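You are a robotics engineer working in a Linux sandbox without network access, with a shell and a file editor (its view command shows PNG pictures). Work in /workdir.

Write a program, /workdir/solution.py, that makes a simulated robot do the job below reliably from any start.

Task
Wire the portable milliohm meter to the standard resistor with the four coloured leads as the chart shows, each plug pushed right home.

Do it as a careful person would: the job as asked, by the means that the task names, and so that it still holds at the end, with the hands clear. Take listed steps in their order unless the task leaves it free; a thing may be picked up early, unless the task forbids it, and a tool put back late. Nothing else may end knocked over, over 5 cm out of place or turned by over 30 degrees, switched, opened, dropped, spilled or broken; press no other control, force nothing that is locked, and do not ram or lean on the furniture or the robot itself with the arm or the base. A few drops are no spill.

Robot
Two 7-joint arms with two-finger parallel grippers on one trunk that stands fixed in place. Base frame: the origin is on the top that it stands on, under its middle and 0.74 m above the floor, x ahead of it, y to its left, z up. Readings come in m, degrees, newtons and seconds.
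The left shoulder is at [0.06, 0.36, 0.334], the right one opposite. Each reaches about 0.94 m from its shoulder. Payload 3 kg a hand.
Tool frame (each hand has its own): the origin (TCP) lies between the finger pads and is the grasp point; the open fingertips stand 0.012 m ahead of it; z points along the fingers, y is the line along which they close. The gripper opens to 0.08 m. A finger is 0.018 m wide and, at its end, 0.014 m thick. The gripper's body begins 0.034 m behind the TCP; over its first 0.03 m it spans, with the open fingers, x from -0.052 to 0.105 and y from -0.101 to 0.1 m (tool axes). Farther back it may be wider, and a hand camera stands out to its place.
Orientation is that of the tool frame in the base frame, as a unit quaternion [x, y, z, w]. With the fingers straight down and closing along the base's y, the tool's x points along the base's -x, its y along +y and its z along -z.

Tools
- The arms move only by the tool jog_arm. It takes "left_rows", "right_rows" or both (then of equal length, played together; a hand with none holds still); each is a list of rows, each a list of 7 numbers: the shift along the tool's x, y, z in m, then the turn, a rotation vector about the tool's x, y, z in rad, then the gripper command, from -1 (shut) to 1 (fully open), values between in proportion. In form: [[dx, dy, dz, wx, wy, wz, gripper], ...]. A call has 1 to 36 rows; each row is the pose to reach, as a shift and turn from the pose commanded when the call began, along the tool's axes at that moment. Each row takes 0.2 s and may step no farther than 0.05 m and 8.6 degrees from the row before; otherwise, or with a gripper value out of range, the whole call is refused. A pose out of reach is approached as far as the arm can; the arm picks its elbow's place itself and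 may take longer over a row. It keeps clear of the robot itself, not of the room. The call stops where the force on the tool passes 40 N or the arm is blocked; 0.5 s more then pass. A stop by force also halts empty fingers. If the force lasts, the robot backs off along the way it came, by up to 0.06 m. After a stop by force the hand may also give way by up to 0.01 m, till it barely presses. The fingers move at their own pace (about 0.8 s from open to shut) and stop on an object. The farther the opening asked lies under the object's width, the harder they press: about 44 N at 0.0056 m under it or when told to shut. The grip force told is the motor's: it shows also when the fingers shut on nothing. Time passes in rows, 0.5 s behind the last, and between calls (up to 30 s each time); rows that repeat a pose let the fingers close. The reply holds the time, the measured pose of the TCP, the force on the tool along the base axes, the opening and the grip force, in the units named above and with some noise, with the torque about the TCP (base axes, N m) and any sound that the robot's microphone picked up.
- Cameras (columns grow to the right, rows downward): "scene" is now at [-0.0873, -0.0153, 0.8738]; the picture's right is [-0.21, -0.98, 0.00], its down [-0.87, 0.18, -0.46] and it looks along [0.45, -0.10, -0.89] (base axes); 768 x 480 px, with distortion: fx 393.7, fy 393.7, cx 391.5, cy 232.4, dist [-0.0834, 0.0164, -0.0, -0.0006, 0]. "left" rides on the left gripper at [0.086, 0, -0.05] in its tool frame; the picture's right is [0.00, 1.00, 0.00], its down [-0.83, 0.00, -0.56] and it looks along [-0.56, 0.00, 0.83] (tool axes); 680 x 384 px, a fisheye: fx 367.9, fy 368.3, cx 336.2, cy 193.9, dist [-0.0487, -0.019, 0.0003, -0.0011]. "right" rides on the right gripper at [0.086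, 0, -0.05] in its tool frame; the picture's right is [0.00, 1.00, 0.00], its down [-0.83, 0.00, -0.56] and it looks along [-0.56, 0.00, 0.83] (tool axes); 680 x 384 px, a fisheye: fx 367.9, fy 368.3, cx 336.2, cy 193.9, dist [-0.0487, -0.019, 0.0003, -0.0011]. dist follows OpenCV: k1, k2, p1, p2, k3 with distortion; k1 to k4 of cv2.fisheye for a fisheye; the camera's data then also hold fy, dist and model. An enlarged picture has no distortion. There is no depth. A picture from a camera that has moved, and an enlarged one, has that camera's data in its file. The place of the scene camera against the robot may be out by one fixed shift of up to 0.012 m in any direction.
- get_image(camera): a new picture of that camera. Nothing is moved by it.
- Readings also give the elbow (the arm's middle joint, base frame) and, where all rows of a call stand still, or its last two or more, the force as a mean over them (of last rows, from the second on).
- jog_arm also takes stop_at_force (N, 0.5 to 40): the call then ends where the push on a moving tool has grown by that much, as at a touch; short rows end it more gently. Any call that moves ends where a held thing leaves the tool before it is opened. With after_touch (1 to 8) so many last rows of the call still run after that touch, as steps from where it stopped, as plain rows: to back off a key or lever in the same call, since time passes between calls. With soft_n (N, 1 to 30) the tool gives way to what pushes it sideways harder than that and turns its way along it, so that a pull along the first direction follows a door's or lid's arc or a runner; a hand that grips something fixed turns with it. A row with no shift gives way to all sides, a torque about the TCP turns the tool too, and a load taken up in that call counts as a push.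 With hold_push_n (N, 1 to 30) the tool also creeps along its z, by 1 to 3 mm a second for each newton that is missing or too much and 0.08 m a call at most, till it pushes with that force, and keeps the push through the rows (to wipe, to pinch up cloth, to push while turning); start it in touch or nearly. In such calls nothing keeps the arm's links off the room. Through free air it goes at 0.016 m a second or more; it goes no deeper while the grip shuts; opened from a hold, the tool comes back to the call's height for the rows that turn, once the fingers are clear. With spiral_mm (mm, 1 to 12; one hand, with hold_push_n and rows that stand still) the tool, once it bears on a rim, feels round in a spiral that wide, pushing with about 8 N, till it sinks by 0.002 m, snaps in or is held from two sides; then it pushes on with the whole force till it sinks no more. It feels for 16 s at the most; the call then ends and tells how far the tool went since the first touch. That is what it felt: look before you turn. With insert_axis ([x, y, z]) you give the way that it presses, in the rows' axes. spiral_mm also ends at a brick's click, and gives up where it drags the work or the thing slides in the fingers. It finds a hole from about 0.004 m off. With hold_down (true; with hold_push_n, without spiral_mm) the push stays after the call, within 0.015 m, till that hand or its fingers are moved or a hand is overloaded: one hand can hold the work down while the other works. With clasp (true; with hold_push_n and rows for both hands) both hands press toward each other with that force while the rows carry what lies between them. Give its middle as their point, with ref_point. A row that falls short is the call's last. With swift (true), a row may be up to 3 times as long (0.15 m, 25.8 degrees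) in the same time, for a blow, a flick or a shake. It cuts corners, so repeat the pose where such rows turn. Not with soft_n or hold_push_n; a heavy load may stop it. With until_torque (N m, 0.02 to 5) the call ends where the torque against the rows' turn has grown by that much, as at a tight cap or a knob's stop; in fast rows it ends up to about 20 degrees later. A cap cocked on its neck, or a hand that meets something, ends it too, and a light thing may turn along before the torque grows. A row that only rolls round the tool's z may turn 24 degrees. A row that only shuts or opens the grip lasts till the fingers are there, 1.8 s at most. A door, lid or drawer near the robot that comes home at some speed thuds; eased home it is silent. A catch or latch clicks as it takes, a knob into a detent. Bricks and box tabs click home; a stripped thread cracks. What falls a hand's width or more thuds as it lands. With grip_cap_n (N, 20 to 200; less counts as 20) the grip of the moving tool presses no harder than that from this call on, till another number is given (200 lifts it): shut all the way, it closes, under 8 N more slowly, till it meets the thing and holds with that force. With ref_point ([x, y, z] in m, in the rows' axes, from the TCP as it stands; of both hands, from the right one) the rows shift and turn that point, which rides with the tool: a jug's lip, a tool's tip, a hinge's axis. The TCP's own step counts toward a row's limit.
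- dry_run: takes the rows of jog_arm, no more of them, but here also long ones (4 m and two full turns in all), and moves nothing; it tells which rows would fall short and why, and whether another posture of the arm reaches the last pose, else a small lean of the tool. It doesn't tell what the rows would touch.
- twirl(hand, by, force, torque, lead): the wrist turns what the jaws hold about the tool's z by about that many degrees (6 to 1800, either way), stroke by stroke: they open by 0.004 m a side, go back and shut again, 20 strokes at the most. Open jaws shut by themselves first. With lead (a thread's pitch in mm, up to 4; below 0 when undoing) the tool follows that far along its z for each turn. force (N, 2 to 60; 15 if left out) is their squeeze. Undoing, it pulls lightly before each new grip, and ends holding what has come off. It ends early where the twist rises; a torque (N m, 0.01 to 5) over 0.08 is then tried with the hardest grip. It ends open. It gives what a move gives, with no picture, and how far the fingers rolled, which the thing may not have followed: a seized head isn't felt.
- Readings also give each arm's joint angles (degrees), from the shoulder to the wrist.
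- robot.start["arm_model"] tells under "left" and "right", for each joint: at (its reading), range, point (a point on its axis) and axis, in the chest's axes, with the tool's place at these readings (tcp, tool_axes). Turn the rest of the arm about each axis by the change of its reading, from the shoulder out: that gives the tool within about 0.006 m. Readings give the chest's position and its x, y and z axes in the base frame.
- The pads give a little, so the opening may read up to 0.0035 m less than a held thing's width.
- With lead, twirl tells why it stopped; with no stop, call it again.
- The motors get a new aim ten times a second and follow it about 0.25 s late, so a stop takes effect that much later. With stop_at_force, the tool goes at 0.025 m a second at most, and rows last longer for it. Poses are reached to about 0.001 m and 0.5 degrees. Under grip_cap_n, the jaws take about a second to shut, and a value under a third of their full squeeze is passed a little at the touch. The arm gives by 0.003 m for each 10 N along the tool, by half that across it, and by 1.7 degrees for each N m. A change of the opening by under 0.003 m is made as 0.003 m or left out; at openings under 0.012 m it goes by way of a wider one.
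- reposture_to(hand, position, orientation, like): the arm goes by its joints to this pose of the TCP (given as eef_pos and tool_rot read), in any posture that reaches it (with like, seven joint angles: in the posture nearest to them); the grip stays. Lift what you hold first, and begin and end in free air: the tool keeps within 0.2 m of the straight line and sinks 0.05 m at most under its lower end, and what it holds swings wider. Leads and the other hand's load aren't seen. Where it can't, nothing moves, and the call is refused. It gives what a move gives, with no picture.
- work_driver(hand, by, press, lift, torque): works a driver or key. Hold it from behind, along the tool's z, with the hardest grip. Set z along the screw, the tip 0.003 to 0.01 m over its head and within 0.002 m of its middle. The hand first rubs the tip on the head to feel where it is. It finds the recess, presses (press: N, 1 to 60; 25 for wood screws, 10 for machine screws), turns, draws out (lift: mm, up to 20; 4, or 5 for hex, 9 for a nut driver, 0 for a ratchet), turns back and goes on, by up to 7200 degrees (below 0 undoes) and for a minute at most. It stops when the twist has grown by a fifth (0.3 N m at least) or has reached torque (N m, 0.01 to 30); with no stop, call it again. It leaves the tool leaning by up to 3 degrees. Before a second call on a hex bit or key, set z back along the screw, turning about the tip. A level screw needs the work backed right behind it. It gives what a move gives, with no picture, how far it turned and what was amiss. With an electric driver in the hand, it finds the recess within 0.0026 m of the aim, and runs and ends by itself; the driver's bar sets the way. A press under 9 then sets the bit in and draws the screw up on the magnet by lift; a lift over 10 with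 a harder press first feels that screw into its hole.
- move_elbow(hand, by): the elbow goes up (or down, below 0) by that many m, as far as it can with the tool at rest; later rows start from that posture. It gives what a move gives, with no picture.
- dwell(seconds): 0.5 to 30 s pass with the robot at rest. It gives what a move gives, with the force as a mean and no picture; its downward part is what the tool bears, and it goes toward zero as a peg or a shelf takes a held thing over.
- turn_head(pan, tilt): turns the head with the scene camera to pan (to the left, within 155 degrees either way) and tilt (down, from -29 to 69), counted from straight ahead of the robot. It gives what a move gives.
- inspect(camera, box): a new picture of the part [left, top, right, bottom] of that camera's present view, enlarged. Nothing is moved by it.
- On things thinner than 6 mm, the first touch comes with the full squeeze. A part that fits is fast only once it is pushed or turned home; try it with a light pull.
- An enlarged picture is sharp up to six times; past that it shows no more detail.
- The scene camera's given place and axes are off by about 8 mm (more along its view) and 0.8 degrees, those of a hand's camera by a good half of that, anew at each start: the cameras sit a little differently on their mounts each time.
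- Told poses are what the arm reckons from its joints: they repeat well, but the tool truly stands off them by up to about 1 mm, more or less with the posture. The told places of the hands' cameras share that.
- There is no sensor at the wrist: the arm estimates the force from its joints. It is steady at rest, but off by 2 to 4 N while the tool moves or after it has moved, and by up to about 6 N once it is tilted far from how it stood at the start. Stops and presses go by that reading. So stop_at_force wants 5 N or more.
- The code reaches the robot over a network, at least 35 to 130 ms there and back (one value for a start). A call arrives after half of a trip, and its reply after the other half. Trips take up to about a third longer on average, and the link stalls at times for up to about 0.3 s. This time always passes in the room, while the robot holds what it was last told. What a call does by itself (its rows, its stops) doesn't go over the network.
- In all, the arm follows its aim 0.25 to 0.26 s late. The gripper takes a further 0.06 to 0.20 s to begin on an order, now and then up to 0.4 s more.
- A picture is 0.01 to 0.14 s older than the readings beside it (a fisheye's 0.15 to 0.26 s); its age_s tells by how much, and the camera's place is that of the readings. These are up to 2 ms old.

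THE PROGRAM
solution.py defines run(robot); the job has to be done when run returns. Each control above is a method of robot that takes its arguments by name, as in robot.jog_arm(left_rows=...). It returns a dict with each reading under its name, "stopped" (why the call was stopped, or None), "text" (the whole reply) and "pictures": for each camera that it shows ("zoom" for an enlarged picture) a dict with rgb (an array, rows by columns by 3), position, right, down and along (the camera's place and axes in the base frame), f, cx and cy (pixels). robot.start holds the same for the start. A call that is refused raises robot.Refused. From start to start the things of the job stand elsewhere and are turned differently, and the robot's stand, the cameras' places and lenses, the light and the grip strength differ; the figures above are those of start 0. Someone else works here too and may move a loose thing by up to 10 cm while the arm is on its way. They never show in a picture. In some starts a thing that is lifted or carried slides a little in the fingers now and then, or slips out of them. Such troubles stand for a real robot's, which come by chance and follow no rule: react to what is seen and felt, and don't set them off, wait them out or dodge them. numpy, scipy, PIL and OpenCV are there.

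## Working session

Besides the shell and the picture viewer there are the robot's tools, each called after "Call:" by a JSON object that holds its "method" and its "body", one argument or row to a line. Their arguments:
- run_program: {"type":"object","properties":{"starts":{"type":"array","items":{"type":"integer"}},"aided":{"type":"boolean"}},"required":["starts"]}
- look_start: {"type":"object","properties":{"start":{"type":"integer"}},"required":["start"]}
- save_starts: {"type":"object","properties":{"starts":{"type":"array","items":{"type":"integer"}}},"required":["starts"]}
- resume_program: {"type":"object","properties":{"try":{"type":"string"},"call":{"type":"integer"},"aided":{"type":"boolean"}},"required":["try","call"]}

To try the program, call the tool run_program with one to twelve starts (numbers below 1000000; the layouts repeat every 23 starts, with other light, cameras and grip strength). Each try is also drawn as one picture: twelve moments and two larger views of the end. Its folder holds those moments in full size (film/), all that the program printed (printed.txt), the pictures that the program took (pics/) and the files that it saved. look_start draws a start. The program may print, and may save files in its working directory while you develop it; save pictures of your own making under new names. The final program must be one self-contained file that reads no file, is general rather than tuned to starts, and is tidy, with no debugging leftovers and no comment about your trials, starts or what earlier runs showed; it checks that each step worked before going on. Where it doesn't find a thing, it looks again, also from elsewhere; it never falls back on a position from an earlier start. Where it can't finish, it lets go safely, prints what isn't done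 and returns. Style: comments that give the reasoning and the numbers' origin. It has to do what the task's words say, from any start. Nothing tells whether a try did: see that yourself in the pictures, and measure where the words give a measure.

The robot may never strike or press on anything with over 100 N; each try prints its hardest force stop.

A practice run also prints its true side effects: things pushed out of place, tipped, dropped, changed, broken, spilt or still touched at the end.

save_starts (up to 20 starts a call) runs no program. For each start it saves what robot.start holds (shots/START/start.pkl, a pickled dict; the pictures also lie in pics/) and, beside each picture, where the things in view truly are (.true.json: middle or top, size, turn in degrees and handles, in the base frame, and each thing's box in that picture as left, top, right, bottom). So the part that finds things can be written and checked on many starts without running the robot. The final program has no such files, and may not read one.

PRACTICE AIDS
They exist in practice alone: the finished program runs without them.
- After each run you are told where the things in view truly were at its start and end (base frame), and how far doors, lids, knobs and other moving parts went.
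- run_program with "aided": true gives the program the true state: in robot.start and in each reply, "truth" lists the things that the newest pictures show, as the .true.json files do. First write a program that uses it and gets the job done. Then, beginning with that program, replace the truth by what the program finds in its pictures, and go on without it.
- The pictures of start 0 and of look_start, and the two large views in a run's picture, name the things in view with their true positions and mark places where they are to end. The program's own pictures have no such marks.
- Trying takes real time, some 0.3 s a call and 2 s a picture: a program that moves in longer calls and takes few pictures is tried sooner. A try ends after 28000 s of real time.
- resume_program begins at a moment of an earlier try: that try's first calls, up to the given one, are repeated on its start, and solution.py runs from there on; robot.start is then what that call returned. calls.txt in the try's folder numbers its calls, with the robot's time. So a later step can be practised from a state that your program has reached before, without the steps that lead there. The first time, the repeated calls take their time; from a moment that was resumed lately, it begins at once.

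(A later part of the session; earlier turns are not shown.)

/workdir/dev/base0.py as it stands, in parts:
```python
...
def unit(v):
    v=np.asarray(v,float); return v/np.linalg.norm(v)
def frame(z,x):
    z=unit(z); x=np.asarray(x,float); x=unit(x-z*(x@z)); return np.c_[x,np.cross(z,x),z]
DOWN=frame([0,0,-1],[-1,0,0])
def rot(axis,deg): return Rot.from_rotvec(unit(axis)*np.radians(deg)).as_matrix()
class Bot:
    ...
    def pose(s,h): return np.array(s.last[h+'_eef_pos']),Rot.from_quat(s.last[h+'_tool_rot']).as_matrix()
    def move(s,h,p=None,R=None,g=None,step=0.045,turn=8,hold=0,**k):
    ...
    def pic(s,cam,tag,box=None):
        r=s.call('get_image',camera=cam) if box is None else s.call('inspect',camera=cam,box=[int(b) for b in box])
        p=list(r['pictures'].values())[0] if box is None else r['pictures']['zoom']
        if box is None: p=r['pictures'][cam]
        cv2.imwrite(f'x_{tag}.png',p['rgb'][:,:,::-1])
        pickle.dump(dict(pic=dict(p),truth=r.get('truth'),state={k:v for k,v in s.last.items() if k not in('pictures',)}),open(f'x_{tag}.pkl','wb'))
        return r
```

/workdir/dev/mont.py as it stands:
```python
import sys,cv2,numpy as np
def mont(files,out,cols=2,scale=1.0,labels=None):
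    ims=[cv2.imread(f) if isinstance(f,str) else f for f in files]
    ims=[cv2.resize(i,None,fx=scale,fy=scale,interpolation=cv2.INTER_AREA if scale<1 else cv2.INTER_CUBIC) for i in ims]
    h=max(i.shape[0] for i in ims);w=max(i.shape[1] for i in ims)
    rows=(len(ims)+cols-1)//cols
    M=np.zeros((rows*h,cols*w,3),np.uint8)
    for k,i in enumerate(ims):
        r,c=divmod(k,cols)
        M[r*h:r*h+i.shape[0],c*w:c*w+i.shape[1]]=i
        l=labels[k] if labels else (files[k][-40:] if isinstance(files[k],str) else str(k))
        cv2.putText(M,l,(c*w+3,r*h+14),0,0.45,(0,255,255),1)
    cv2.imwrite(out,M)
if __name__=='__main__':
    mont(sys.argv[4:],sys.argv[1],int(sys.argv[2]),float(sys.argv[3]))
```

```bash
cd /workdir; ls -R runs/003_start0 | head -70; cut -c1-600 runs/003_start0/printed.txt; cat runs/003_start0/calls.txt | cut -c1-200
```

```text
runs/003_start0:
calls.txt
film
film.png
pics
printed.txt
solution.py
x_board.pkl
x_board.png
x_grip_side.pkl
x_grip_side.png
x_grip_side_z.pkl
x_grip_side_z.png
x_l_high.pkl
x_l_high.png
x_l_low.pkl
x_l_low.png
x_l_low_zoom.pkl
x_l_low_zoom.png
x_meter.pkl
x_meter.png
x_meter_zoom.pkl
x_meter_zoom.png
x_res.pkl
x_res.png
x_res_zoom.pkl
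x_res_zoom.png
x_scene.pkl
x_scene.png

runs/003_start0/film:
00_0s.png
01_0s.png
02_5s.png
03_5s.png
04_11s.png
05_11s.png
06_18s.png
07_18s.png
08_18s.png
09_18s.png
10_18s.png
11_18s.png

runs/003_start0/pics:
000_left.json
000_left.png
000_right.json
000_right.png
000_scene.json
000_scene.png
002_left.json
002_left.png
004_left.json
004_left.png
005_zoom.json
005_zoom.png
009_left.json
009_left.png
011_left.json
011_left.png
012_zoom.json
012_zoom.png
015_left.json
015_left.png
016_zoom.json
016_zoom.png
021_right.json
021_right.png
022_zoom.json
['Refused', 'start']
# 1 jog_arm 1.4s t 1.9 None []
    left at [0.3303 0.3501 0.2506] err mm [0.3 0.1 0.6] deg 0.45 F [0.8, -1.0, 0.6] w 0.08 0.0 q [7.6, -20.5, -6.2, 151.0, -0.5, 83.2, 2.7]
t: 1.9
left_eef_pos: [0.3303, 0.3501, 0.2506]
left_tool_rot: [0.0, 0.957, -0.003, -0.29]
left_contact_force: [0.8, -1.0, 0.6]
left_wrist_torque: [0.08, 0.23, -0.08]
left_width: 0.08
left_grip_force: 0.0
left_joint angles: [7.6, -20.5, -6.2, 151.0, -0.5, 83.2, 2.7]
left_elbow: [0.027, 0.373, 0.6589]
right_eef_pos: [0.3023, -0.8438, 0.3479]
right_tool_rot: [0.0, 1.0, 0.0, 0.0]
right_contact_force: [-1.0, -0.6, -0.1]
right_wrist_torque: [0.06, -0.14, 0.15]
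right_width: 0.08
right_grip_force: 0.0
right_joint angles: [-81.0, -1.9, 17.4, 118.3, 0.7, 63.5, -63.9]
right_elbow: [0.0951, -0.4241, 0.652]
left joints allow a turn about the tool's z of: [270.0, -120.0]
chest position: [0.0001, 0.0001, 0.3339]
chest axes: [[1.0, 0.0, 0.0001], [0.0, 1.0, 0.0], [-0.0001, 0.0, 1.0]]
head pan, tilt: [-11.9, 62.4]
dict_keys(['stopped', 'text', 't', 'left_eef_pos', 'left_tool_rot', 'left_contact_force', 'left_wrist_torque', 'left_width', 'left_grip_force', 'left_joint angles', 'left_elbow', 'right_eef_pos', 'right_tool_rot', 'right_contact_force', 'right_wrist_torque', 'right_width', 'right_grip_force', 'right_joint angles', 'right_elbow', "left joints allow a turn about the tool's z of", 'chest position', 'chest axes', 'head pan, tilt', 'truth', 'pictures'])
# 2 get_image 1.0s t None None ['left']
taken dict_keys(['stopped', 'text', 'taken', 'truth', 'pictures'])
# 3 jog_arm 1.1s t 3.5 None []
    left at [0.329  0.3507 0.0601] err mm [-1.   0.7  0.1] deg 0.32 F [0.2, -0.9, 0.5] w 0.08 0.1 q [7.7, 10.0, -5.8, 155.3, 2.6, 49.0, -0.4]
# 4 get_image 0.7s t None None ['left']
# 5 inspect 0.8s t None None ['zoom']
3.22 times; it has an f, cx and cy of its own {'position': array([0.2859, 0.3507, 0.1503]), 'right': array([-0.0018,  1.    ,  0.0018]), 'down': array([1.    , 0.0018, 0.0003]), 'along': array([ 0.0003,  0.0018, -1.    ]), 'f': 1183.6, 'cx': 326.1, 'cy': 353.9, 'age_s': 0.206, 'rgb': (680, 680, 3)}
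# 6 jog_arm 1.2s t 5.2 None []
    left at [0.3297 0.3489 0.2497] err mm [-0.3 -1.1 -0.3] deg 0.50 F [0.9, 0.0, -1.8] w 0.08 0.0 q [7.2, -20.6, -5.3, 151.2, -0.7, 83.0, 2.8]
# 7 jog_arm 2.1s t 7.7 None []
    left at [ 0.3606 -0.0399  0.2493] err mm [ 0.6  0.1 -0.7] deg 0.22 F [0.7, 1.0, 0.5] w 0.08 0.1 q [28.2, 12.0, 17.1, 115.8, 20.6, 78.7, 37.0]
# 8 get_image 0.7s t None None ['left']
# 9 jog_arm 1.0s t 9.1 None []
    left at [0.33   0.0505 0.1201] err mm [0.  0.5 0.1] deg 0.25 F [0.0, -1.8, 0.7] w 0.08 0.1 q [25.5, 13.6, 15.1, 136.0, 21.3, 59.5, 25.6]
# 10 get_image 0.7s t None None ['left']
# 11 inspect 0.7s t None None ['zoom']
# 12 jog_arm 1.2s t 10.9 None []
    left at [ 0.3597 -0.1604  0.1197] err mm [-0.3 -0.4 -0.3] deg 0.22 F [0.8, -0.7, -0.3] w 0.08 0.1 q [38.7, 37.9, 16.2, 97.8, 18.3, 68.0, 43.2]
# 13 get_image 1.0s t None None ['left']
# 14 inspect 0.8s t None None ['zoom']
# 15 jog_arm 1.4s t 13.0 None []
    left at [0.3588 0.1009 0.2496] err mm [-1.2  0.9 -0.4] deg 0.71 F [-0.3, -1.5, -0.7] w 0.08 0.2 q [31.3, -20.3, 9.8, 153.3, 5.1, 46.2, 37.3]
# 16 jog_arm 1.6s t 15.3 None []
    right at [ 0.3592 -0.4999  0.2994] err mm [-0.8  0.1 -0.6] deg 0.16 F [0.4, -1.0, -0.9] w 0.08 0.0 q [-57.9, -43.9, 31.8, 157.9, 24.0, 63.5, -45.0]
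# 17 jog_arm 2.0s t 18.2 None []
    right at [ 0.3802 -0.1996  0.3007] err mm [0.2 0.4 0.7] deg 0.46 F [-1.6, -1.4, 1.6] w 0.08 0.0 q [-35.7, 6.3, 31.1, 139.1, 55.2, 109.4, -59.8]
# 18 get_image 1.4s t None None ['right']
# 19 inspect 1.4s t None None ['zoom']
# 20 get_image 0.8s t None None ['scene']
# 21 dry_run 0.1s t None None []
{'stopped': None, 'text': 'every row is in reach', 'every row is in reach': '', 'truth': [{'name': 'yellow test lead', 'centre': [0.48, 0.479, 0.003], 'corners': [[0.55, 0.461, 0.002], [0.515, 0.533, 0.003], [0.439, 0.5, 0.002], [0.407, 0.412, 0.006]], 'top_z': 0.006}, {'name': 'yellow banana plug', 'centre': [0.392, 0.461, 0.006], 'size': [0.012, 0.012, 0.046], 'yaw': -111.0, 'tilt': 90, 'foot_top_z': [0.0, 0.012]}, {'name': 'yellow banana plug', 'centre': [0.378, 0.423, 0.006], 'size': [0.012, 0.012, 0.046], 'yaw': -111.0, 'tilt': 90, 'foot_top_z': [0.0, 0.012]}, {'name': 'red test lead', 'c
1 1.9 s jog_arm
2 2.0 s get_image
3 3.5 s jog_arm
4 3.6 s get_image
5 3.6 s inspect
6 5.2 s jog_arm
7 7.7 s jog_arm
8 7.8 s get_image
9 9.1 s jog_arm
10 9.2 s get_image
11 9.2 s inspect
12 10.9 s jog_arm
13 11.0 s get_image
14 11.0 s inspect
15 13.0 s jog_arm
16 15.3 s jog_arm
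17 18.2 s jog_arm
18 18.3 s get_image
19 18.3 s inspect
20 18.4 s get_image
21 18.5 s dry_run
```

View /workdir/runs/003_start0/film.png

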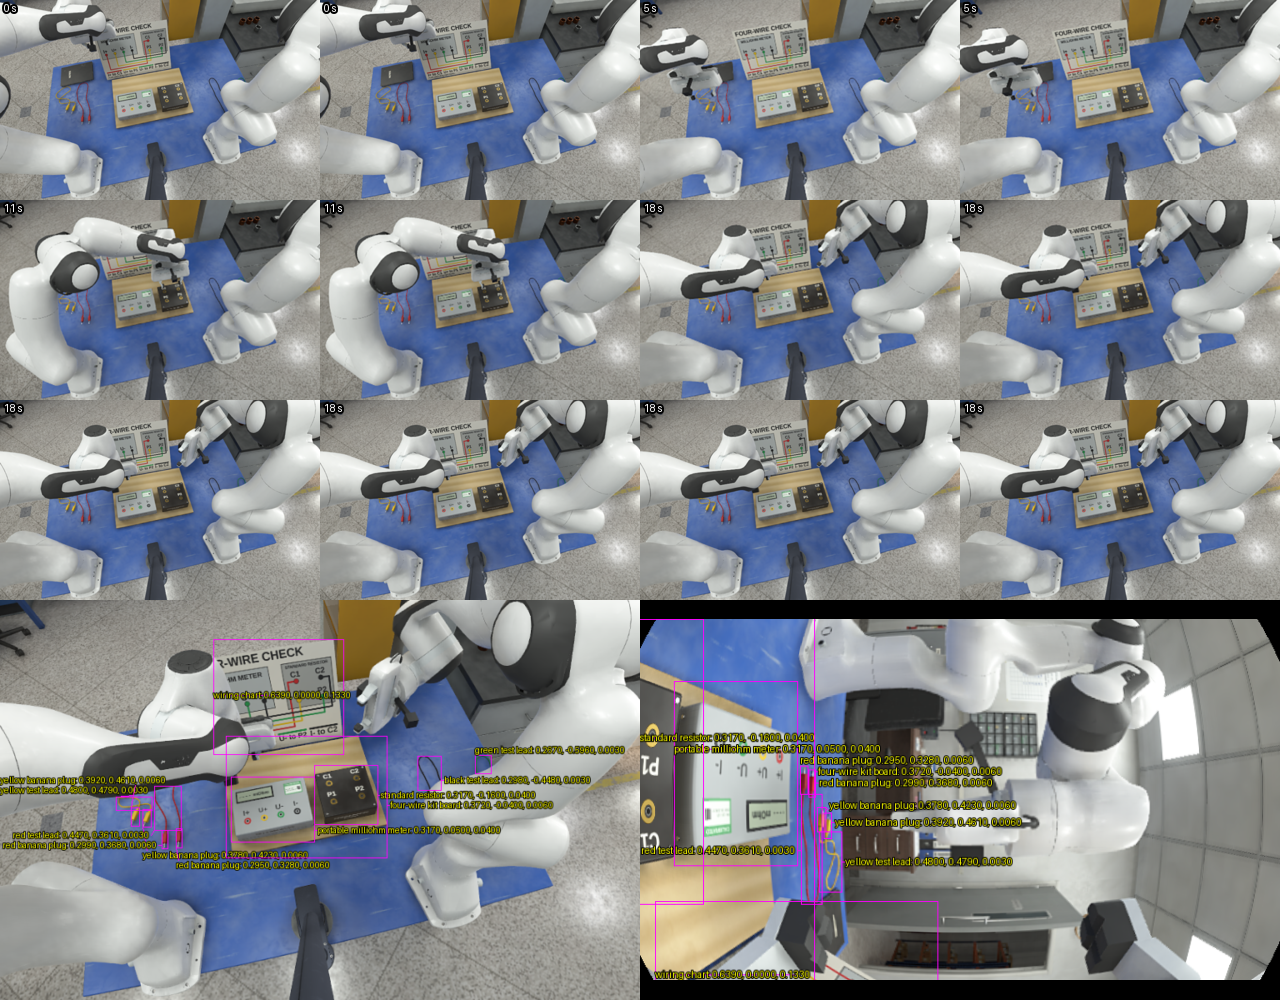

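```bash
cd /workdir; R=runs/003_start0; python3 dev/mont.py /tmp/a.png 2 1 $R/x_{l_high,l_low,board,meter,res,grip_side}.png; python3 dev/mont.py /tmp/b.png 2 1 $R/x_{l_low_zoom,meter_zoom,res_zoom,grip_side_z}.png
```

```text
(no output)
```

View /tmp/a.png

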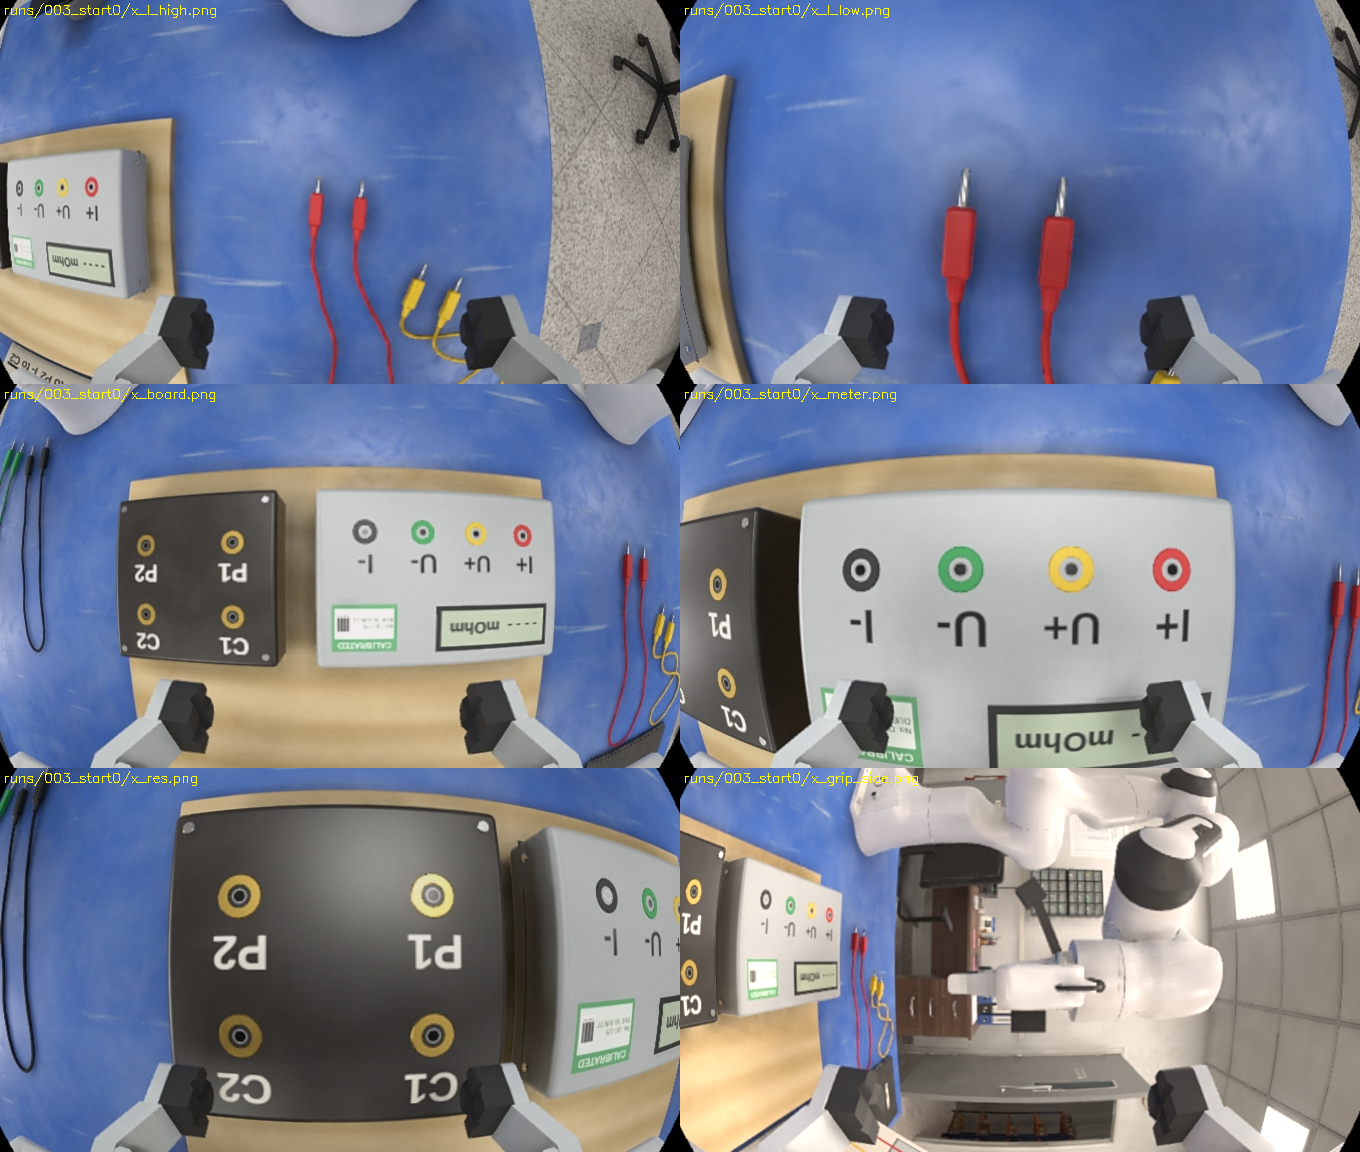

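View /tmp/b.png

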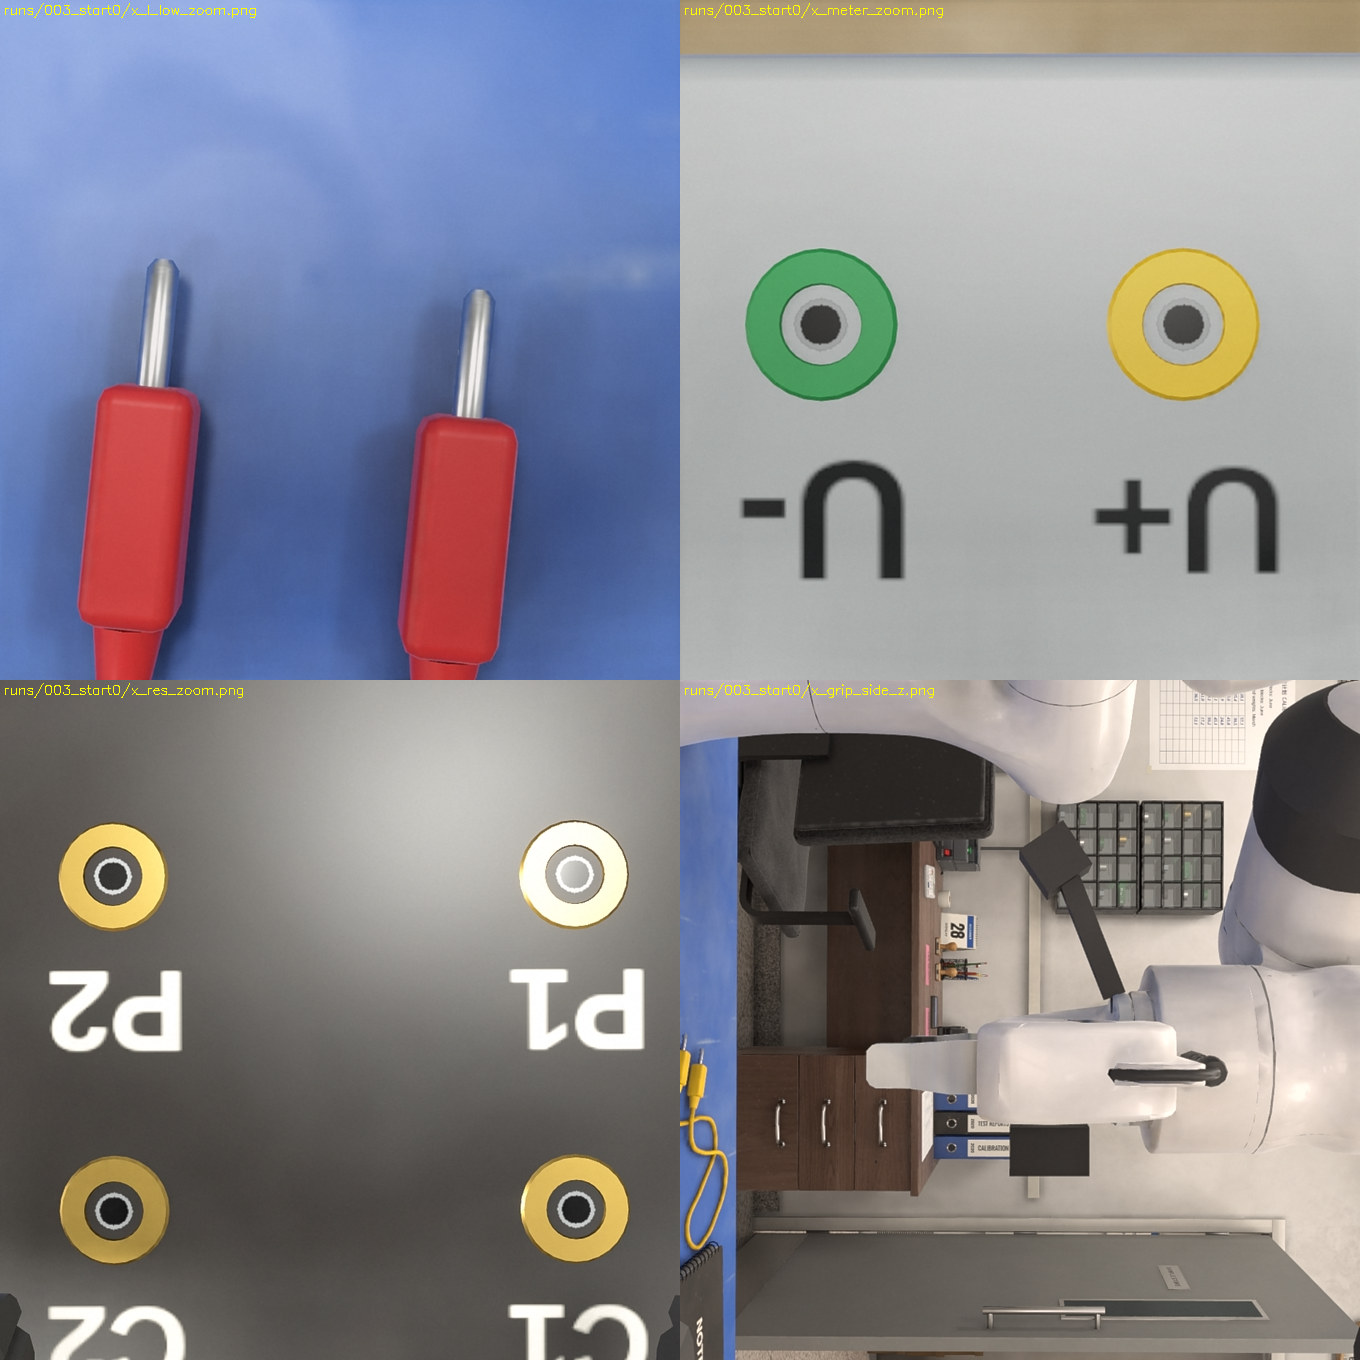

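```bash
cd /workdir; cat > dev/cam0.py <<'E'
import numpy as np,cv2,pickle
np.set_printoptions(precision=4,suppress=True,linewidth=200)
def ray(p,uv):
    uv=np.array(uv,float).reshape(-1,1,2)
    K=np.array([[p['f'],0,p['cx']],[0,p.get('fy',p['f']),p['cy']],[0,0,1]])
    if p.get('model')=='fisheye': n=cv2.fisheye.undistortPoints(uv,K,np.array(p['dist']))
    else: n=cv2.undistortPoints(uv,K,np.array(p.get('dist',np.zeros(5))))
    n=n.reshape(-1,2)
    return n[:,:1]*p['right']+n[:,1:]*p['down']+p['along']
def hit(p,uv,ax,val):
    r=ray(p,uv); t=(val-p['position'][ax])/r[:,ax]
    return p['position']+r*t[:,None]
def load(f): return pickle.load(open(f,'rb'))
E
cd dev; python3 -c "
from cam0 import *
R='../runs/003_start0/x_'
p=load(R+'meter_zoom.pkl')['pic']
print(hit(p,[(821-680,324),(1183-680,324),(746-680,324),(897-680,324),(801-680,324),(841-680,324),(780-680,324),(300,55)],2,0.068))
p=load(R+'res_zoom.pkl')['pic']
print(hit(p,[(113,876-680),(574,874-680),(114,1211-680),(576,1209-680)],2,0.068))
p=load(R+'res.pkl')['pic']
print(hit(p,[(336,805-768),(336,1122-768),(169,200),(505,200)],2,0.067))
p=load(R+'l_low_zoom.pkl')['pic']
print(hit(p,[(163,259),(152,386),(128,630),(480,290),(470,418),(445,662)],2,0.007))
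d=load(R+'grip_side_z.pkl');p=d['pic'];t=np.array(d['state']['left_eef_pos'])
def tool(px,y):
    q=hit(p,np.array(px)-680,1,t[1]+y)-t; return np.c_[-q[:,0],-q[:,2]]
print('cam',tool([(1019,852),(1062,822),(1091,862),(1049,898),(1110,995)],-0.01))
print('box',tool([(1010,1125),(1010,1176),(1089,1176)],-0.02))
print('finger',tool([(866,1050),(866,1080),(875,1043),(875,1087),(975,1039),(975,1094)],-0.045))
print('body',tool([(978,1030),(978,1110),(1000,1021),(1000,1122),(1175,1030),(1175,1110)],-0.09))
print('flange',tool([(1145,965),(1145,1153),(1290,965),(1290,1153)],0))
"; cd ..; python3 -c "
import cv2
a=cv2.imread('runs/003_start0/x_l_low.png')[270:384,90:250];cv2.imwrite('/tmp/a.png',cv2.resize(a,None,fx=5,fy=5,interpolation=cv2.INTER_CUBIC))"
```

```text
[[0.2836 0.0283 0.068 ]
 [0.2835 0.0718 0.068 ]
 [0.2836 0.0193 0.068 ]
 [0.2835 0.0374 0.068 ]
 [0.2836 0.0259 0.068 ]
 [0.2836 0.0307 0.068 ]
 [0.2836 0.0234 0.068 ]
 [0.2512 0.0473 0.068 ]]
[[ 0.2909 -0.1987  0.068 ]
 [ 0.2905 -0.1209  0.068 ]
 [ 0.3474 -0.1985  0.068 ]
 [ 0.3471 -0.1205  0.068 ]]
[[ 0.2513 -0.16    0.067 ]
 [ 0.3841 -0.16    0.067 ]
 [ 0.3195 -0.2306  0.067 ]
 [ 0.3195 -0.0882  0.067 ]]
[[0.2745 0.3312 0.007 ]
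 [0.2899 0.3299 0.007 ]
 [0.3194 0.327  0.007 ]
 [0.2782 0.3696 0.007 ]
 [0.2937 0.3684 0.007 ]
 [0.3232 0.3654 0.007 ]]
cam [[ 0.0976 -0.05  ]
 [ 0.1114 -0.0697]
 [ 0.0931 -0.0831]
 [ 0.0764 -0.0638]
 [ 0.0318 -0.092 ]]
box [[-0.0268 -0.0463]
 [-0.0496 -0.0463]
 [-0.0496 -0.0817]]
finger [[ 0.0076  0.0136]
 [-0.0049  0.0136]
 [ 0.0106  0.0099]
 [-0.0078  0.0098]
 [ 0.0123 -0.0319]
 [-0.0106 -0.0319]]
body [[ 0.0168 -0.0354]
 [-0.0123 -0.0355]
 [ 0.0201 -0.0434]
 [-0.0166 -0.0435]
 [ 0.017  -0.107 ]
 [-0.0121 -0.1071]]
flange [[ 0.0463 -0.1096]
 [-0.0425 -0.1098]
 [ 0.0465 -0.1782]
 [-0.0423 -0.1784]]
```

```bash
cd /workdir; cat > dev/kin0.py <<'E'
import numpy as np
from scipy.spatial.transform import Rotation as Rot
class Kin:
    def __init__(s,start,h):
        m=start['arm_model'][h]; c=np.array(start['chest position'])
        s.q0=np.radians(m['at']); s.lim=np.radians(m['range']); s.P=np.array(m['point'])+c; s.A=np.array(m['axis']); s.A/=np.linalg.norm(s.A,axis=1)[:,None]
        s.tcp=np.array(m['tcp'])+c; s.R=Rot.from_matrix(np.array(m['tool_axes']).T).as_matrix()
        s.K=np.array([np.cross(np.eye(3),a) for a in s.A]); s.K2=s.K@s.K
    def fk(s,q):
        d=q-s.q0
        E=np.eye(3)+np.sin(d)[:,None,None]*s.K+(1-np.cos(d))[:,None,None]*s.K2
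        R=np.eye(3);t=np.zeros(3);P=np.zeros((7,3));A=np.zeros((7,3))
        for i in range(7):
            P[i]=R@s.P[i]+t;A[i]=R@s.A[i]
            R=R@E[i]; t=P[i]-R@s.P[i]
        return R@s.tcp+t,R@s.R,P,A
    def ik(s,p,R,q,it=60):
        q=q.copy()
        for _ in range(it):
            p1,R1,P,A=s.fk(q)
            e=np.r_[p-p1,0.3*Rot.from_matrix(R@R1.T).as_rotvec()]
            if np.linalg.norm(e)<3e-4: return q
            J=np.r_[np.cross(A,p1-P).T,0.3*A.T]
            dq=J.T@np.linalg.solve(J@J.T+1e-4*np.eye(6),e)
            dq*=min(1,0.4/np.abs(dq).max())
            q=np.clip(q+dq,s.lim[:,0],s.lim[:,1])
        return None
E
cd dev; cat > t1.py <<'E'
from base0 import *
from kin0 import *
st=pickle.load(open('../shots/0/start.pkl','rb'))
rng=np.random.default_rng(0)
def best(k,p,R,n=25):
    out=[]
    for i in range(n):
        q=k.ik(np.array(p),R,np.radians([0,0,0,120,0,60,-45])+rng.normal(size=7)*np.radians([50,30,50,20,60,30,90]))
        if q is not None: out.append((np.degrees(np.minimum(q-k.lim[:,0],k.lim[:,1]-q).min()),np.degrees(q).round()))
    return max(out,key=lambda a:a[0]) if out else None
k=Kin(st,'left')
print(k.fk(np.zeros(7)))
print(Kin(st,'right').fk(np.zeros(7)))
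for s in [(0.282,0.1175),(0.347,-0.12)]:
  for psi in range(0,360,30):
    u=np.array([np.cos(np.radians(psi)),np.sin(np.radians(psi)),0])
    R=frame(-u-[0,0,1],[0,0,-1])
    print(s,psi,best(k,[*s,0.09],R))
E
python3 t1.py
```

```text
(array([-0.0279,  0.36  ,  1.241 ]), array([[ 1.    ,  0.    ,  0.    ],
       [-0.    ,  1.    , -0.0001],
       [-0.    ,  0.0001,  1.    ]]), array([[ 0.0601,  0.3601,  0.3339],
       [ 0.0601,  0.3601,  0.3339],
       [ 0.0602,  0.3601,  0.6499],
       [ 0.1426,  0.3601,  0.65  ],
       [ 0.0601,  0.36  ,  1.034 ],
       [ 0.0601,  0.36  ,  1.034 ],
       [-0.0279,  0.3601,  1.141 ]]), array([[ 0.    ,  0.    , -1.    ],
       [-0.0001,  1.    ,  0.    ],
       [-0.    , -0.    , -1.    ],
       [ 0.    ,  1.    ,  0.    ],
       [ 0.    ,  0.    , -1.    ],
       [ 0.0001,  1.    ,  0.0001],
       [-0.    ,  0.0001, -1.    ]]))
(array([-0.0279, -0.36  ,  1.2409]), array([[ 1.    , -0.0001, -0.0001],
       [ 0.0001,  1.    ,  0.0001],
       [ 0.0001, -0.0001,  1.    ]]), array([[ 0.0601, -0.3599,  0.3339],
       [ 0.0601, -0.3599,  0.3339],
       [ 0.0601, -0.3599,  0.65  ],
       [ 0.1426, -0.3599,  0.6499],
       [ 0.0601, -0.3599,  1.0339],
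       [ 0.0601, -0.3599,  1.0339],
       [-0.028 , -0.3599,  1.1409]]), array([[ 0.    ,  0.    ,  1.    ],
       [-0.0001,  1.    ,  0.    ],
       [-0.    , -0.    ,  1.    ],
       [-0.0001,  1.    ,  0.    ],
       [-0.0002, -0.0001,  1.    ],
       [-0.    ,  1.    ,  0.    ],
       [-0.0001,  0.0001,  1.    ]]))
(0.282, 0.1175) 0 (np.float64(31.75731093614791), array([  81.,   20.,  -43.,  142.,   39.,   71., -175.]))
(0.282, 0.1175) 30 (np.float64(22.87001674027974), array([  82.,   15.,  -49.,  151.,   57.,   64., -166.]))
(0.282, 0.1175) 60 (np.float64(13.318986998273367), array([ -72.,  -15.,  106.,  161.,   85.,   60., -161.]))
(0.282, 0.1175) 90 (np.float64(10.492578776682725), array([ -52.,   22.,   85.,  164.,  118.,   19., -178.]))
(0.282, 0.1175) 120 (np.float64(4.297477346117564), array([  -6.,   -3.,   53.,  168.,  160.,   33., -171.]))
(0.282, 0.1175) 150 (np.float64(5.3833594339850785), array([ -64.,    4.,  112.,  169., -151.,   35., -194.]))
(0.282, 0.1175) 180 (np.float64(16.321490429997752), array([-25., -56., 128., 158., 123.,  -0., -11.]))
(0.282, 0.1175) 210 (np.float64(11.677843318412053), array([-14., -65., 114., 162.,  54.,  30.,  74.]))
(0.282, 0.1175) 240 (np.float64(21.118112809898847), array([-24., -66., 108., 151.,  40.,  54.,  98.]))
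(0.282, 0.1175) 270 (np.float64(36.01458631277841), array([ -15.,   48.,   72.,  138.,  -57.,   93., -166.]))
(0.282, 0.1175) 300 (np.float64(40.295760878655614), array([ -24.,   59.,   73.,  133.,  -49.,   94., -147.]))
(0.282, 0.1175) 330 (np.float64(37.63492144276157), array([ -30.,   49.,   68.,  136.,  -31.,   78., -139.]))
(0.347, -0.12) 0 (np.float64(59.29891737865895), array([  40.,   40.,   10.,  100.,   27.,   74., -146.]))
(0.347, -0.12) 30 (np.float64(60.470811795688505), array([  80.,   38.,  -35.,  114.,   70.,   74., -148.]))
(0.347, -0.12) 60 (np.float64(47.83782853592628), array([  87.,   31.,  -37.,  126.,   92.,   57., -140.]))
(0.347, -0.12) 90 (np.float64(44.59635876487811), array([  56.,   24.,    3.,  129.,  119.,   24., -146.]))
(0.347, -0.12) 120 (np.float64(20.435871117232686), array([ -48.,  -55.,  117.,  132.,  144.,   34., -100.]))
(0.347, -0.12) 150 (np.float64(32.335703892623286), array([-47., -62., 122., 123., 132.,   7., -57.]))
(0.347, -0.12) 180 (np.float64(31.504097306209317), array([-49., -54., 119., 135.,  -1.,   8.,  87.]))
(0.347, -0.12) 210 (np.float64(20.552931639533625), array([-49., -60., 118., 120.,  12.,  41.,  98.]))
(0.347, -0.12) 240 (np.float64(15.984089065313475), array([-51., -83., 105., 100.,  39.,  78., 102.]))
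(0.347, -0.12) 270 (np.float64(30.643433115434227), array([  28.,   62.,   52.,   83.,  -51.,  106., -178.]))
(0.347, -0.12) 300 (np.float64(41.820792950526055), array([  32.,   57.,   38.,   79.,  -25.,  100., -165.]))
(0.347, -0.12) 330 (np.float64(51.18287266532861), array([  43.,   47.,   13.,   86.,    8.,   89., -158.]))
```

```bash
cd /workdir; cat > dev/e2.py <<'E'
def lookat(cam,target,up=(0,0,1)):
    # tool pose whose camera at cam looks at target, tool x side toward 'up'
    a=unit(np.array(target)-cam); u=np.array(up,float); d=-unit(u-a*(u@a)); r=np.cross(d,a)
    C=np.c_[r,d,a]; Ct=np.c_[[0,1,0],[-0.827,0,-0.5622],[-0.5622,0,0.827]]
    R=Rot.from_matrix(C@Ct.T).as_matrix()
    return np.array(cam)-R@[0.086,0,-0.05],R
def show(r,key='red'):
    for t in r['truth']:
        if key in t['name']: print('    T',{k:v for k,v in t.items() if k not in('size','box')})
def run(robot):
    b=Bot(robot)
    pl=[t for t in robot.start['truth'] if t['name']=='red banana plug']
    pl=min(pl,key=lambda t:t['centre'][1])
    yaw=np.radians(pl['yaw']-90); d=np.array([np.cos(yaw),np.sin(yaw),0]); c=np.array(pl['centre'])
    print(d)
    Z=np.array([0,0,1.])
    R=frame(d-Z,d)
    g=c-d*0.016
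    b.move('left',g+[0,0,0.2],R,g=-0.3)
    b.move('right',[0.36,-0.45,0.3],DOWN)
    b.move('right',*lookat([0.2,0.05,0.2],g,(0,0,1)))
    b.move('left',g+[0,0,0.03],R)
    b.move('left',g+[0,0,0.0],R,step=0.002,stop_at_force=6)
    b.pic('right','touch',[280,140,400,250])
    b.pic('left','touch_l')
    p,_=b.pose('left')
    b.move('left',p+[0,0,0.0015],R)
    r=b.move('left',None,None,g=-1,hold=4); print(r['text'])
    r=b.pic('left','shut',[240,200,440,384]); show(r)
    b.move('left',p+[0,0,0.1],R,step=0.02)
    r=b.pic('left','lift',[240,200,440,384]); show(r)
    b.pic('right','lift_r',[200,0,480,250])
    b.move('right',*lookat([0.2,-0.15,0.2],[0.282,0.1175,0.08],(0,0,1)))
    psi=np.radians(330);u=np.array([np.cos(psi),np.sin(psi),0])
    R2=frame(-u-Z,-Z)
    b.move('left',[0.3,0.25,0.16],R@rot([0,0,1],100),step=0.02)
    b.move('left',[0.282,0.1175,0.14],R2,step=0.02)
    r=b.pic('left','over',[240,200,440,384]); show(r)
    b.pic('left','over_l')
    b.pic('right','over_r')
    b.pic('right','over_rz',[260,100,420,260])
    r=b.pic('scene','over_s',[130,100,500,330]); show(r)
E
cat dev/base0.py dev/e2.py > solution.py
```

```text
(no output)
```

Call:
{"method": "run_program", "body": {
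  "starts": [0],
  "aided": true
}}

```text
start 0: the program ran to its end; ended at 24 s after 21 calls; force stops 0; side effects: kelvin red lead b is still touched; kelvin red lead is still touched; picture: runs/004_start0/film.png
truly, at the start (base frame, m): yellow test lead middle [0.48, 0.479, 0.003]; yellow banana plug middle [0.392, 0.461, 0.006], turned -111.0 degrees; yellow banana plug middle [0.378, 0.423, 0.006], turned -111.0 degrees; red test lead middle [0.447, 0.361, 0.003]; red banana plug middle [0.299, 0.368, 0.006], turned -96.0 degrees; red banana plug middle [0.295, 0.328, 0.006], turned -96.0 degrees; black test lead middle [0.298, -0.448, 0.003]; black banana plug middle [0.143, -0.44, 0.006], turned -86.0 degrees; black banana plug middle [0.146, -0.48, 0.006], turned -86.0 degrees; green test lead middle [0.267, -0.596, 0.003]; green banana plug middle [0.131, -0.523, 0.006], turned -111.0 degrees; green banana plug middle [0.116, -0.56, 0.006], turned -111.0 degrees; wiring chart middle [0.639, 0.0, 0.133], turned -90.0 degrees; portable milliohm meter middle [0.317, 0.05, 0.04], turned -90.0 degrees; notebook middle [0.635, 0.405, 0.007], turned 2.0 degrees; four-wire kit board middle [0.372, -0.04, 0.006], turned -90.0 degrees
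truly, at the end (base frame, m): yellow test lead middle [0.48, 0.479, 0.003]; yellow banana plug middle [0.392, 0.461, 0.006], turned -111.0 degrees; yellow banana plug middle [0.378, 0.423, 0.006], turned -111.0 degrees; red test lead middle [0.334, 0.16, 0.07]; red banana plug middle [0.294, 0.368, 0.006], turned -174.0 degrees; red banana plug middle [0.273, 0.122, 0.125], turned 61.0 degrees; portable milliohm meter middle [0.317, 0.05, 0.04], turned -90.0 degrees; standard resistor middle [0.317, -0.16, 0.04], turned -90.0 degrees; four-wire kit board middle [0.372, -0.04, 0.006], turned -90.0 degrees; wiring chart middle [0.639, 0.0, 0.133], turned -90.0 degrees
 'centre': [0.299, 0.368, 0.006], 'yaw': -96.0, 'tilt': 90, 'foot_top_z': [0.0, 0.012]}
    T {'name': 'red banana plug', 'centre': [0.295, 0.328, 0.006], 'yaw': -96.0, 'tilt': 90, 'foot_top_z': [0.0, 0.012]}
# 11 jog_arm 3.8s t 16.1 None []
    left at [0.3104 0.3267 0.1152] err mm [-0.9  0.5  0.2] deg 0.31 F [1.5, -0.8, -0.5] w 0.0112 44.4 q [9.5, 4.4, -2.5, 152.0, 1.2, 68.4, 0.2]
# 12 inspect 0.8s t None None ['zoom']
    T {'name': 'red test lead', 'centre': [0.441, 0.355, 0.029], 'corners': [[0.534, 0.327, 0.008], [0.535, 0.371, 0.002], [0.33, 0.365, 0.006], [0.326, 0.325, 0.105]], 'top_z': 0.105}
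    T {'name': 'red banana plug', 'centre': [0.299, 0.368, 0.006], 'yaw': -96.0, 'tilt': 90, 'foot_top_z': [0.0, 0.012]}
    T {'name': 'red banana plug', 'centre': [0.295, 0.328, 0.105], 'yaw': -96.0, 'tilt': 90, 'foot_top_z': [0.098, 0.111]}
# 13 inspect 0.9s t None None ['zoom']
# 14 jog_arm 1.1s t 16.9 None []
    right at [ 0.2871 -0.1584  0.2017] err mm [ 67.9083 -71.0072  76.5867] deg 64.36 F [0.3, -1.6, 1.4] w 0.08 0.1 q [-35.0, -46.5, 55.1, 173.9, 90.2, 90.7, 5.9]
# 15 jog_arm 7.9s t 20.1 None []
    left at [0.2998 0.2501 0.1595] err mm [-0.2  0.1 -0.5] deg 0.58 F [0.8, -1.0, -0.2] w 0.0112 43.8 q [14.0, -1.8, 4.7, 150.4, 8.9, 76.0, -92.9]
# 16 jog_arm 10.0s t 23.2 None []
    left at [0.282  0.1163 0.141 ] err mm [ 0.  -1.2  1. ] deg 0.38 F [-0.2, 0.2, 0.5] w 0.0112 44.0 q [22.9, 10.2, 19.5, 138.5, 6.4, 75.6, -170.5]
# 17 inspect 0.9s t None None ['zoom']
    T {'name': 'red test lead', 'centre': [0.334, 0.16, 0.07], 'corners': [[0.298, 0.337, 0.006], [0.298, 0.337, 0.006], [0.279, 0.08, 0.17], [0.391, 0.101, 0.068]], 'top_z': 0.183}
    T {'name': 'red banana plug', 'centre': [0.294, 0.368, 0.006], 'yaw': -174.0, 'tilt': 90, 'foot_top_z': [0.0, 0.012]}
    T {'name': 'red banana plug', 'centre': [0.273, 0.122, 0.125], 'yaw': 61.0, 'tilt': 0, 'foot_top_z': [0.102, 0.148]}
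# 18 get_image 1.3s t None None ['left']
# 19 get_image 0.9s t None None ['right']
# 20 inspect 0.9s t None None ['zoom']
# 21 inspect 0.9s t None None ['zoom']
    T {'name': 'red test lead', 'centre': [0.334, 0.16, 0.07], 'corners': [[0.298, 0.337, 0.006], [0.298, 0.337, 0.006], [0.279, 0.08, 0.17], [0.391, 0.101, 0.067]], 'top_z': 0.183}
    T {'name': 'red banana plug', 'centre': [0.294, 0.368, 0.006], 'yaw': -174.0, 'tilt': 90, 'foot_top_z': [0.0, 0.012]}
    T {'name': 'red banana plug', 'centre': [0.273, 0.122, 0.125], 'yaw': 61.0, 'tilt': 0, 'foot_top_z': [0.102, 0.148]}
```

```bash
cd /workdir; R=runs/004_start0; cut -c1-300 $R/printed.txt | head -50; python3 dev/mont.py /tmp/a.png 3 0.8 $R/x_{touch,shut,lift,lift_r,over,over_rz,over_s,over_l,over_r}.png
```

```text
[-0.9945  0.1045  0.    ]
# 1 jog_arm 1.3s t 2.0 None []
    left at [0.3109 0.3263 0.2065] err mm [-0.0124 -0.0275  0.5   ] deg 0.31 F [0.7, -1.1, 1.0] w 0.0279 0.0 q [10.1, -9.6, -3.1, 150.1, 0.5, 84.2, 1.1]
# 2 jog_arm 1.7s t 4.5 None []
    right at [ 0.3591 -0.4504  0.2998] err mm [-0.9 -0.4 -0.2] deg 0.16 F [-0.9, -0.2, 0.4] w 0.08 0.0 q [-52.6, -50.0, 34.4, 160.1, 28.0, 67.0, -40.4]
# 3 jog_arm 1.9s t 7.0 None []
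    right at [ 0.2872 -0.1592  0.2031] err mm [  67.9514 -257.156    88.1042] deg 62.97 F [-0.8, -0.1, 1.6] w 0.08 0.0 q [-35.7, -48.2, 55.8, 173.8, 90.0, 92.0, 6.1]
# 4 jog_arm 1.1s t 8.4 None []
    left at [0.3105 0.327  0.036 ] err mm [-0.4124  0.6725  0.    ] deg 0.51 F [-0.5, -0.6, 1.0] w 0.0279 0.0 q [9.9, 19.3, -2.4, 149.6, 1.6, 56.4, -0.2]
# 5 jog_arm 2.2s t 11.6 stopped in row 14 (left hand): the force on the tool changed by as much as was asked; the commanded pose now lies on the row's line, as far along as the tool got []
    left at [0.3113 0.3262 0.015 ] err mm [ 0.3876 -0.1275  9.    ] deg 0.34 F [0.6, -0.9, 1.4] w 0.0279 0.0 q [9.7, 23.3, -2.1, 148.4, 2.1, 53.4, -0.9]
# 6 inspect 0.8s t None None ['zoom']
# 7 get_image 0.9s t None None ['left']
# 8 jog_arm 0.6s t 12.5 None []
    left at [0.3112 0.3258 0.0167] err mm [-0.1 -0.4  0.2] deg 0.28 F [1.0, 0.0, 0.9] w 0.0279 0.0 q [9.5, 23.0, -2.1, 148.5, 2.5, 53.5, -0.8]
# 9 jog_arm 2.7s t 14.4 None []
    left at [0.3111 0.3258 0.0167] err mm [-0.1  0.   0. ] deg 0.00 F [0.9, -0.1, 1.0] w 0.0112 43.6 q [9.5, 23.0, -2.1, 148.5, 2.5, 53.5, -0.8]
t: 14.4
left_eef_pos: [0.3111, 0.3258, 0.0167]
left_tool_rot: [0.047, 0.923, 0.018, -0.382]
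left_contact_force: [0.9, -0.1, 1.0]
left_mean force: [0.96, -0.05, 0.98]
left_wrist_torque: [0.1, 0.12, 0.01]
left_width: 0.0112
left_grip_force: 43.6
left_joint angles: [9.5, 23.0, -2.1, 148.5, 2.5, 53.5, -0.8]
left_elbow: [0.2568, 0.33, 0.5931]
right_eef_pos: [0.287, -0.159, 0.2029]
right_tool_rot: [0.366, 0.815, 0.371, -0.253]
right_contact_force: [-0.5, 0.0, 2.0]
right_mean force: [-0.5, -0.01, 1.96]
right_wrist_torque: [-0.15, 0.08, -0.14]
right_width: 0.08
right_grip_force: 0.0
right_joint angles: [-35.6, -48.3, 55.8, 173.9, 90.1, 91.9, 6.0]
right_elbow: [-0.0671, -0.185, 0.5789]
left joints allow a turn about the tool's z of: [250.0, -160.0]
chest position: [0.0001, 0.0001, 0.3339]
chest axes: [[1.0, 0.0, 0.0], [0.0, 1.0, 0.0], [0.0, 0.0, 1.0]]
head pan, tilt: [-11.9, 62.4]
# 10 inspect 0.8s t None None ['zoom']
    T {'name': 'red test lead', 'centre': [0.447, 0.361, 0.003], 'corners': [[0.551, 0.345, 0.002], [0.546, 0.389, 0.002], [0.33, 0.365, 0.006], [0.326, 0.324, 0.006]], 'top_z': 0.006}
    T {'name': 'red banana plug', 'centre': [0.299, 0.368, 0.006], 'yaw': -96.0, 'tilt': 90, 'foot_top_z': [0.0, 0.012]}
    T {'name': 'red banana plug', 'centre': [0.295, 0.328, 0.006], 'yaw': -96.0, 'tilt': 90, 'foot_top_z': [0.0, 0.012]}
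# 11 jog_arm 3.8s t 16.1 None []
    left at [0.3104 0.3267 0.1152] err mm [-0.9  0.5  0.2] deg 0.31 F [1.5, -0.8, -0.5] w 0.0112 44.4 q [9.5, 4.4, -2.5, 152.0, 1.2, 68.4, 0.2]
# 12 inspect 0.8s t None None ['zoom']
    T {'name': 'red test lead', 'centre': [0.441, 0.355, 0.029], 'corners': [[0.534, 0.327, 0.008], [0.535, 0.371, 0.002], [0.33, 0.365, 0.006], [0.326, 0.325, 0.105]], 'top_z': 0.105}
    T {'name': 'red banana plug', 'centre': [0.299, 0.368, 0.006], 'yaw': -96.0, 'tilt': 90, 'foot_top_z': [0.0, 0.012]}
    T {'name': 'red banana plug', 'centre': [0.295, 0.328, 0.105], 'yaw': -96.0, 'tilt': 90, 'foot_top_z': [0.098, 0.111]}
```

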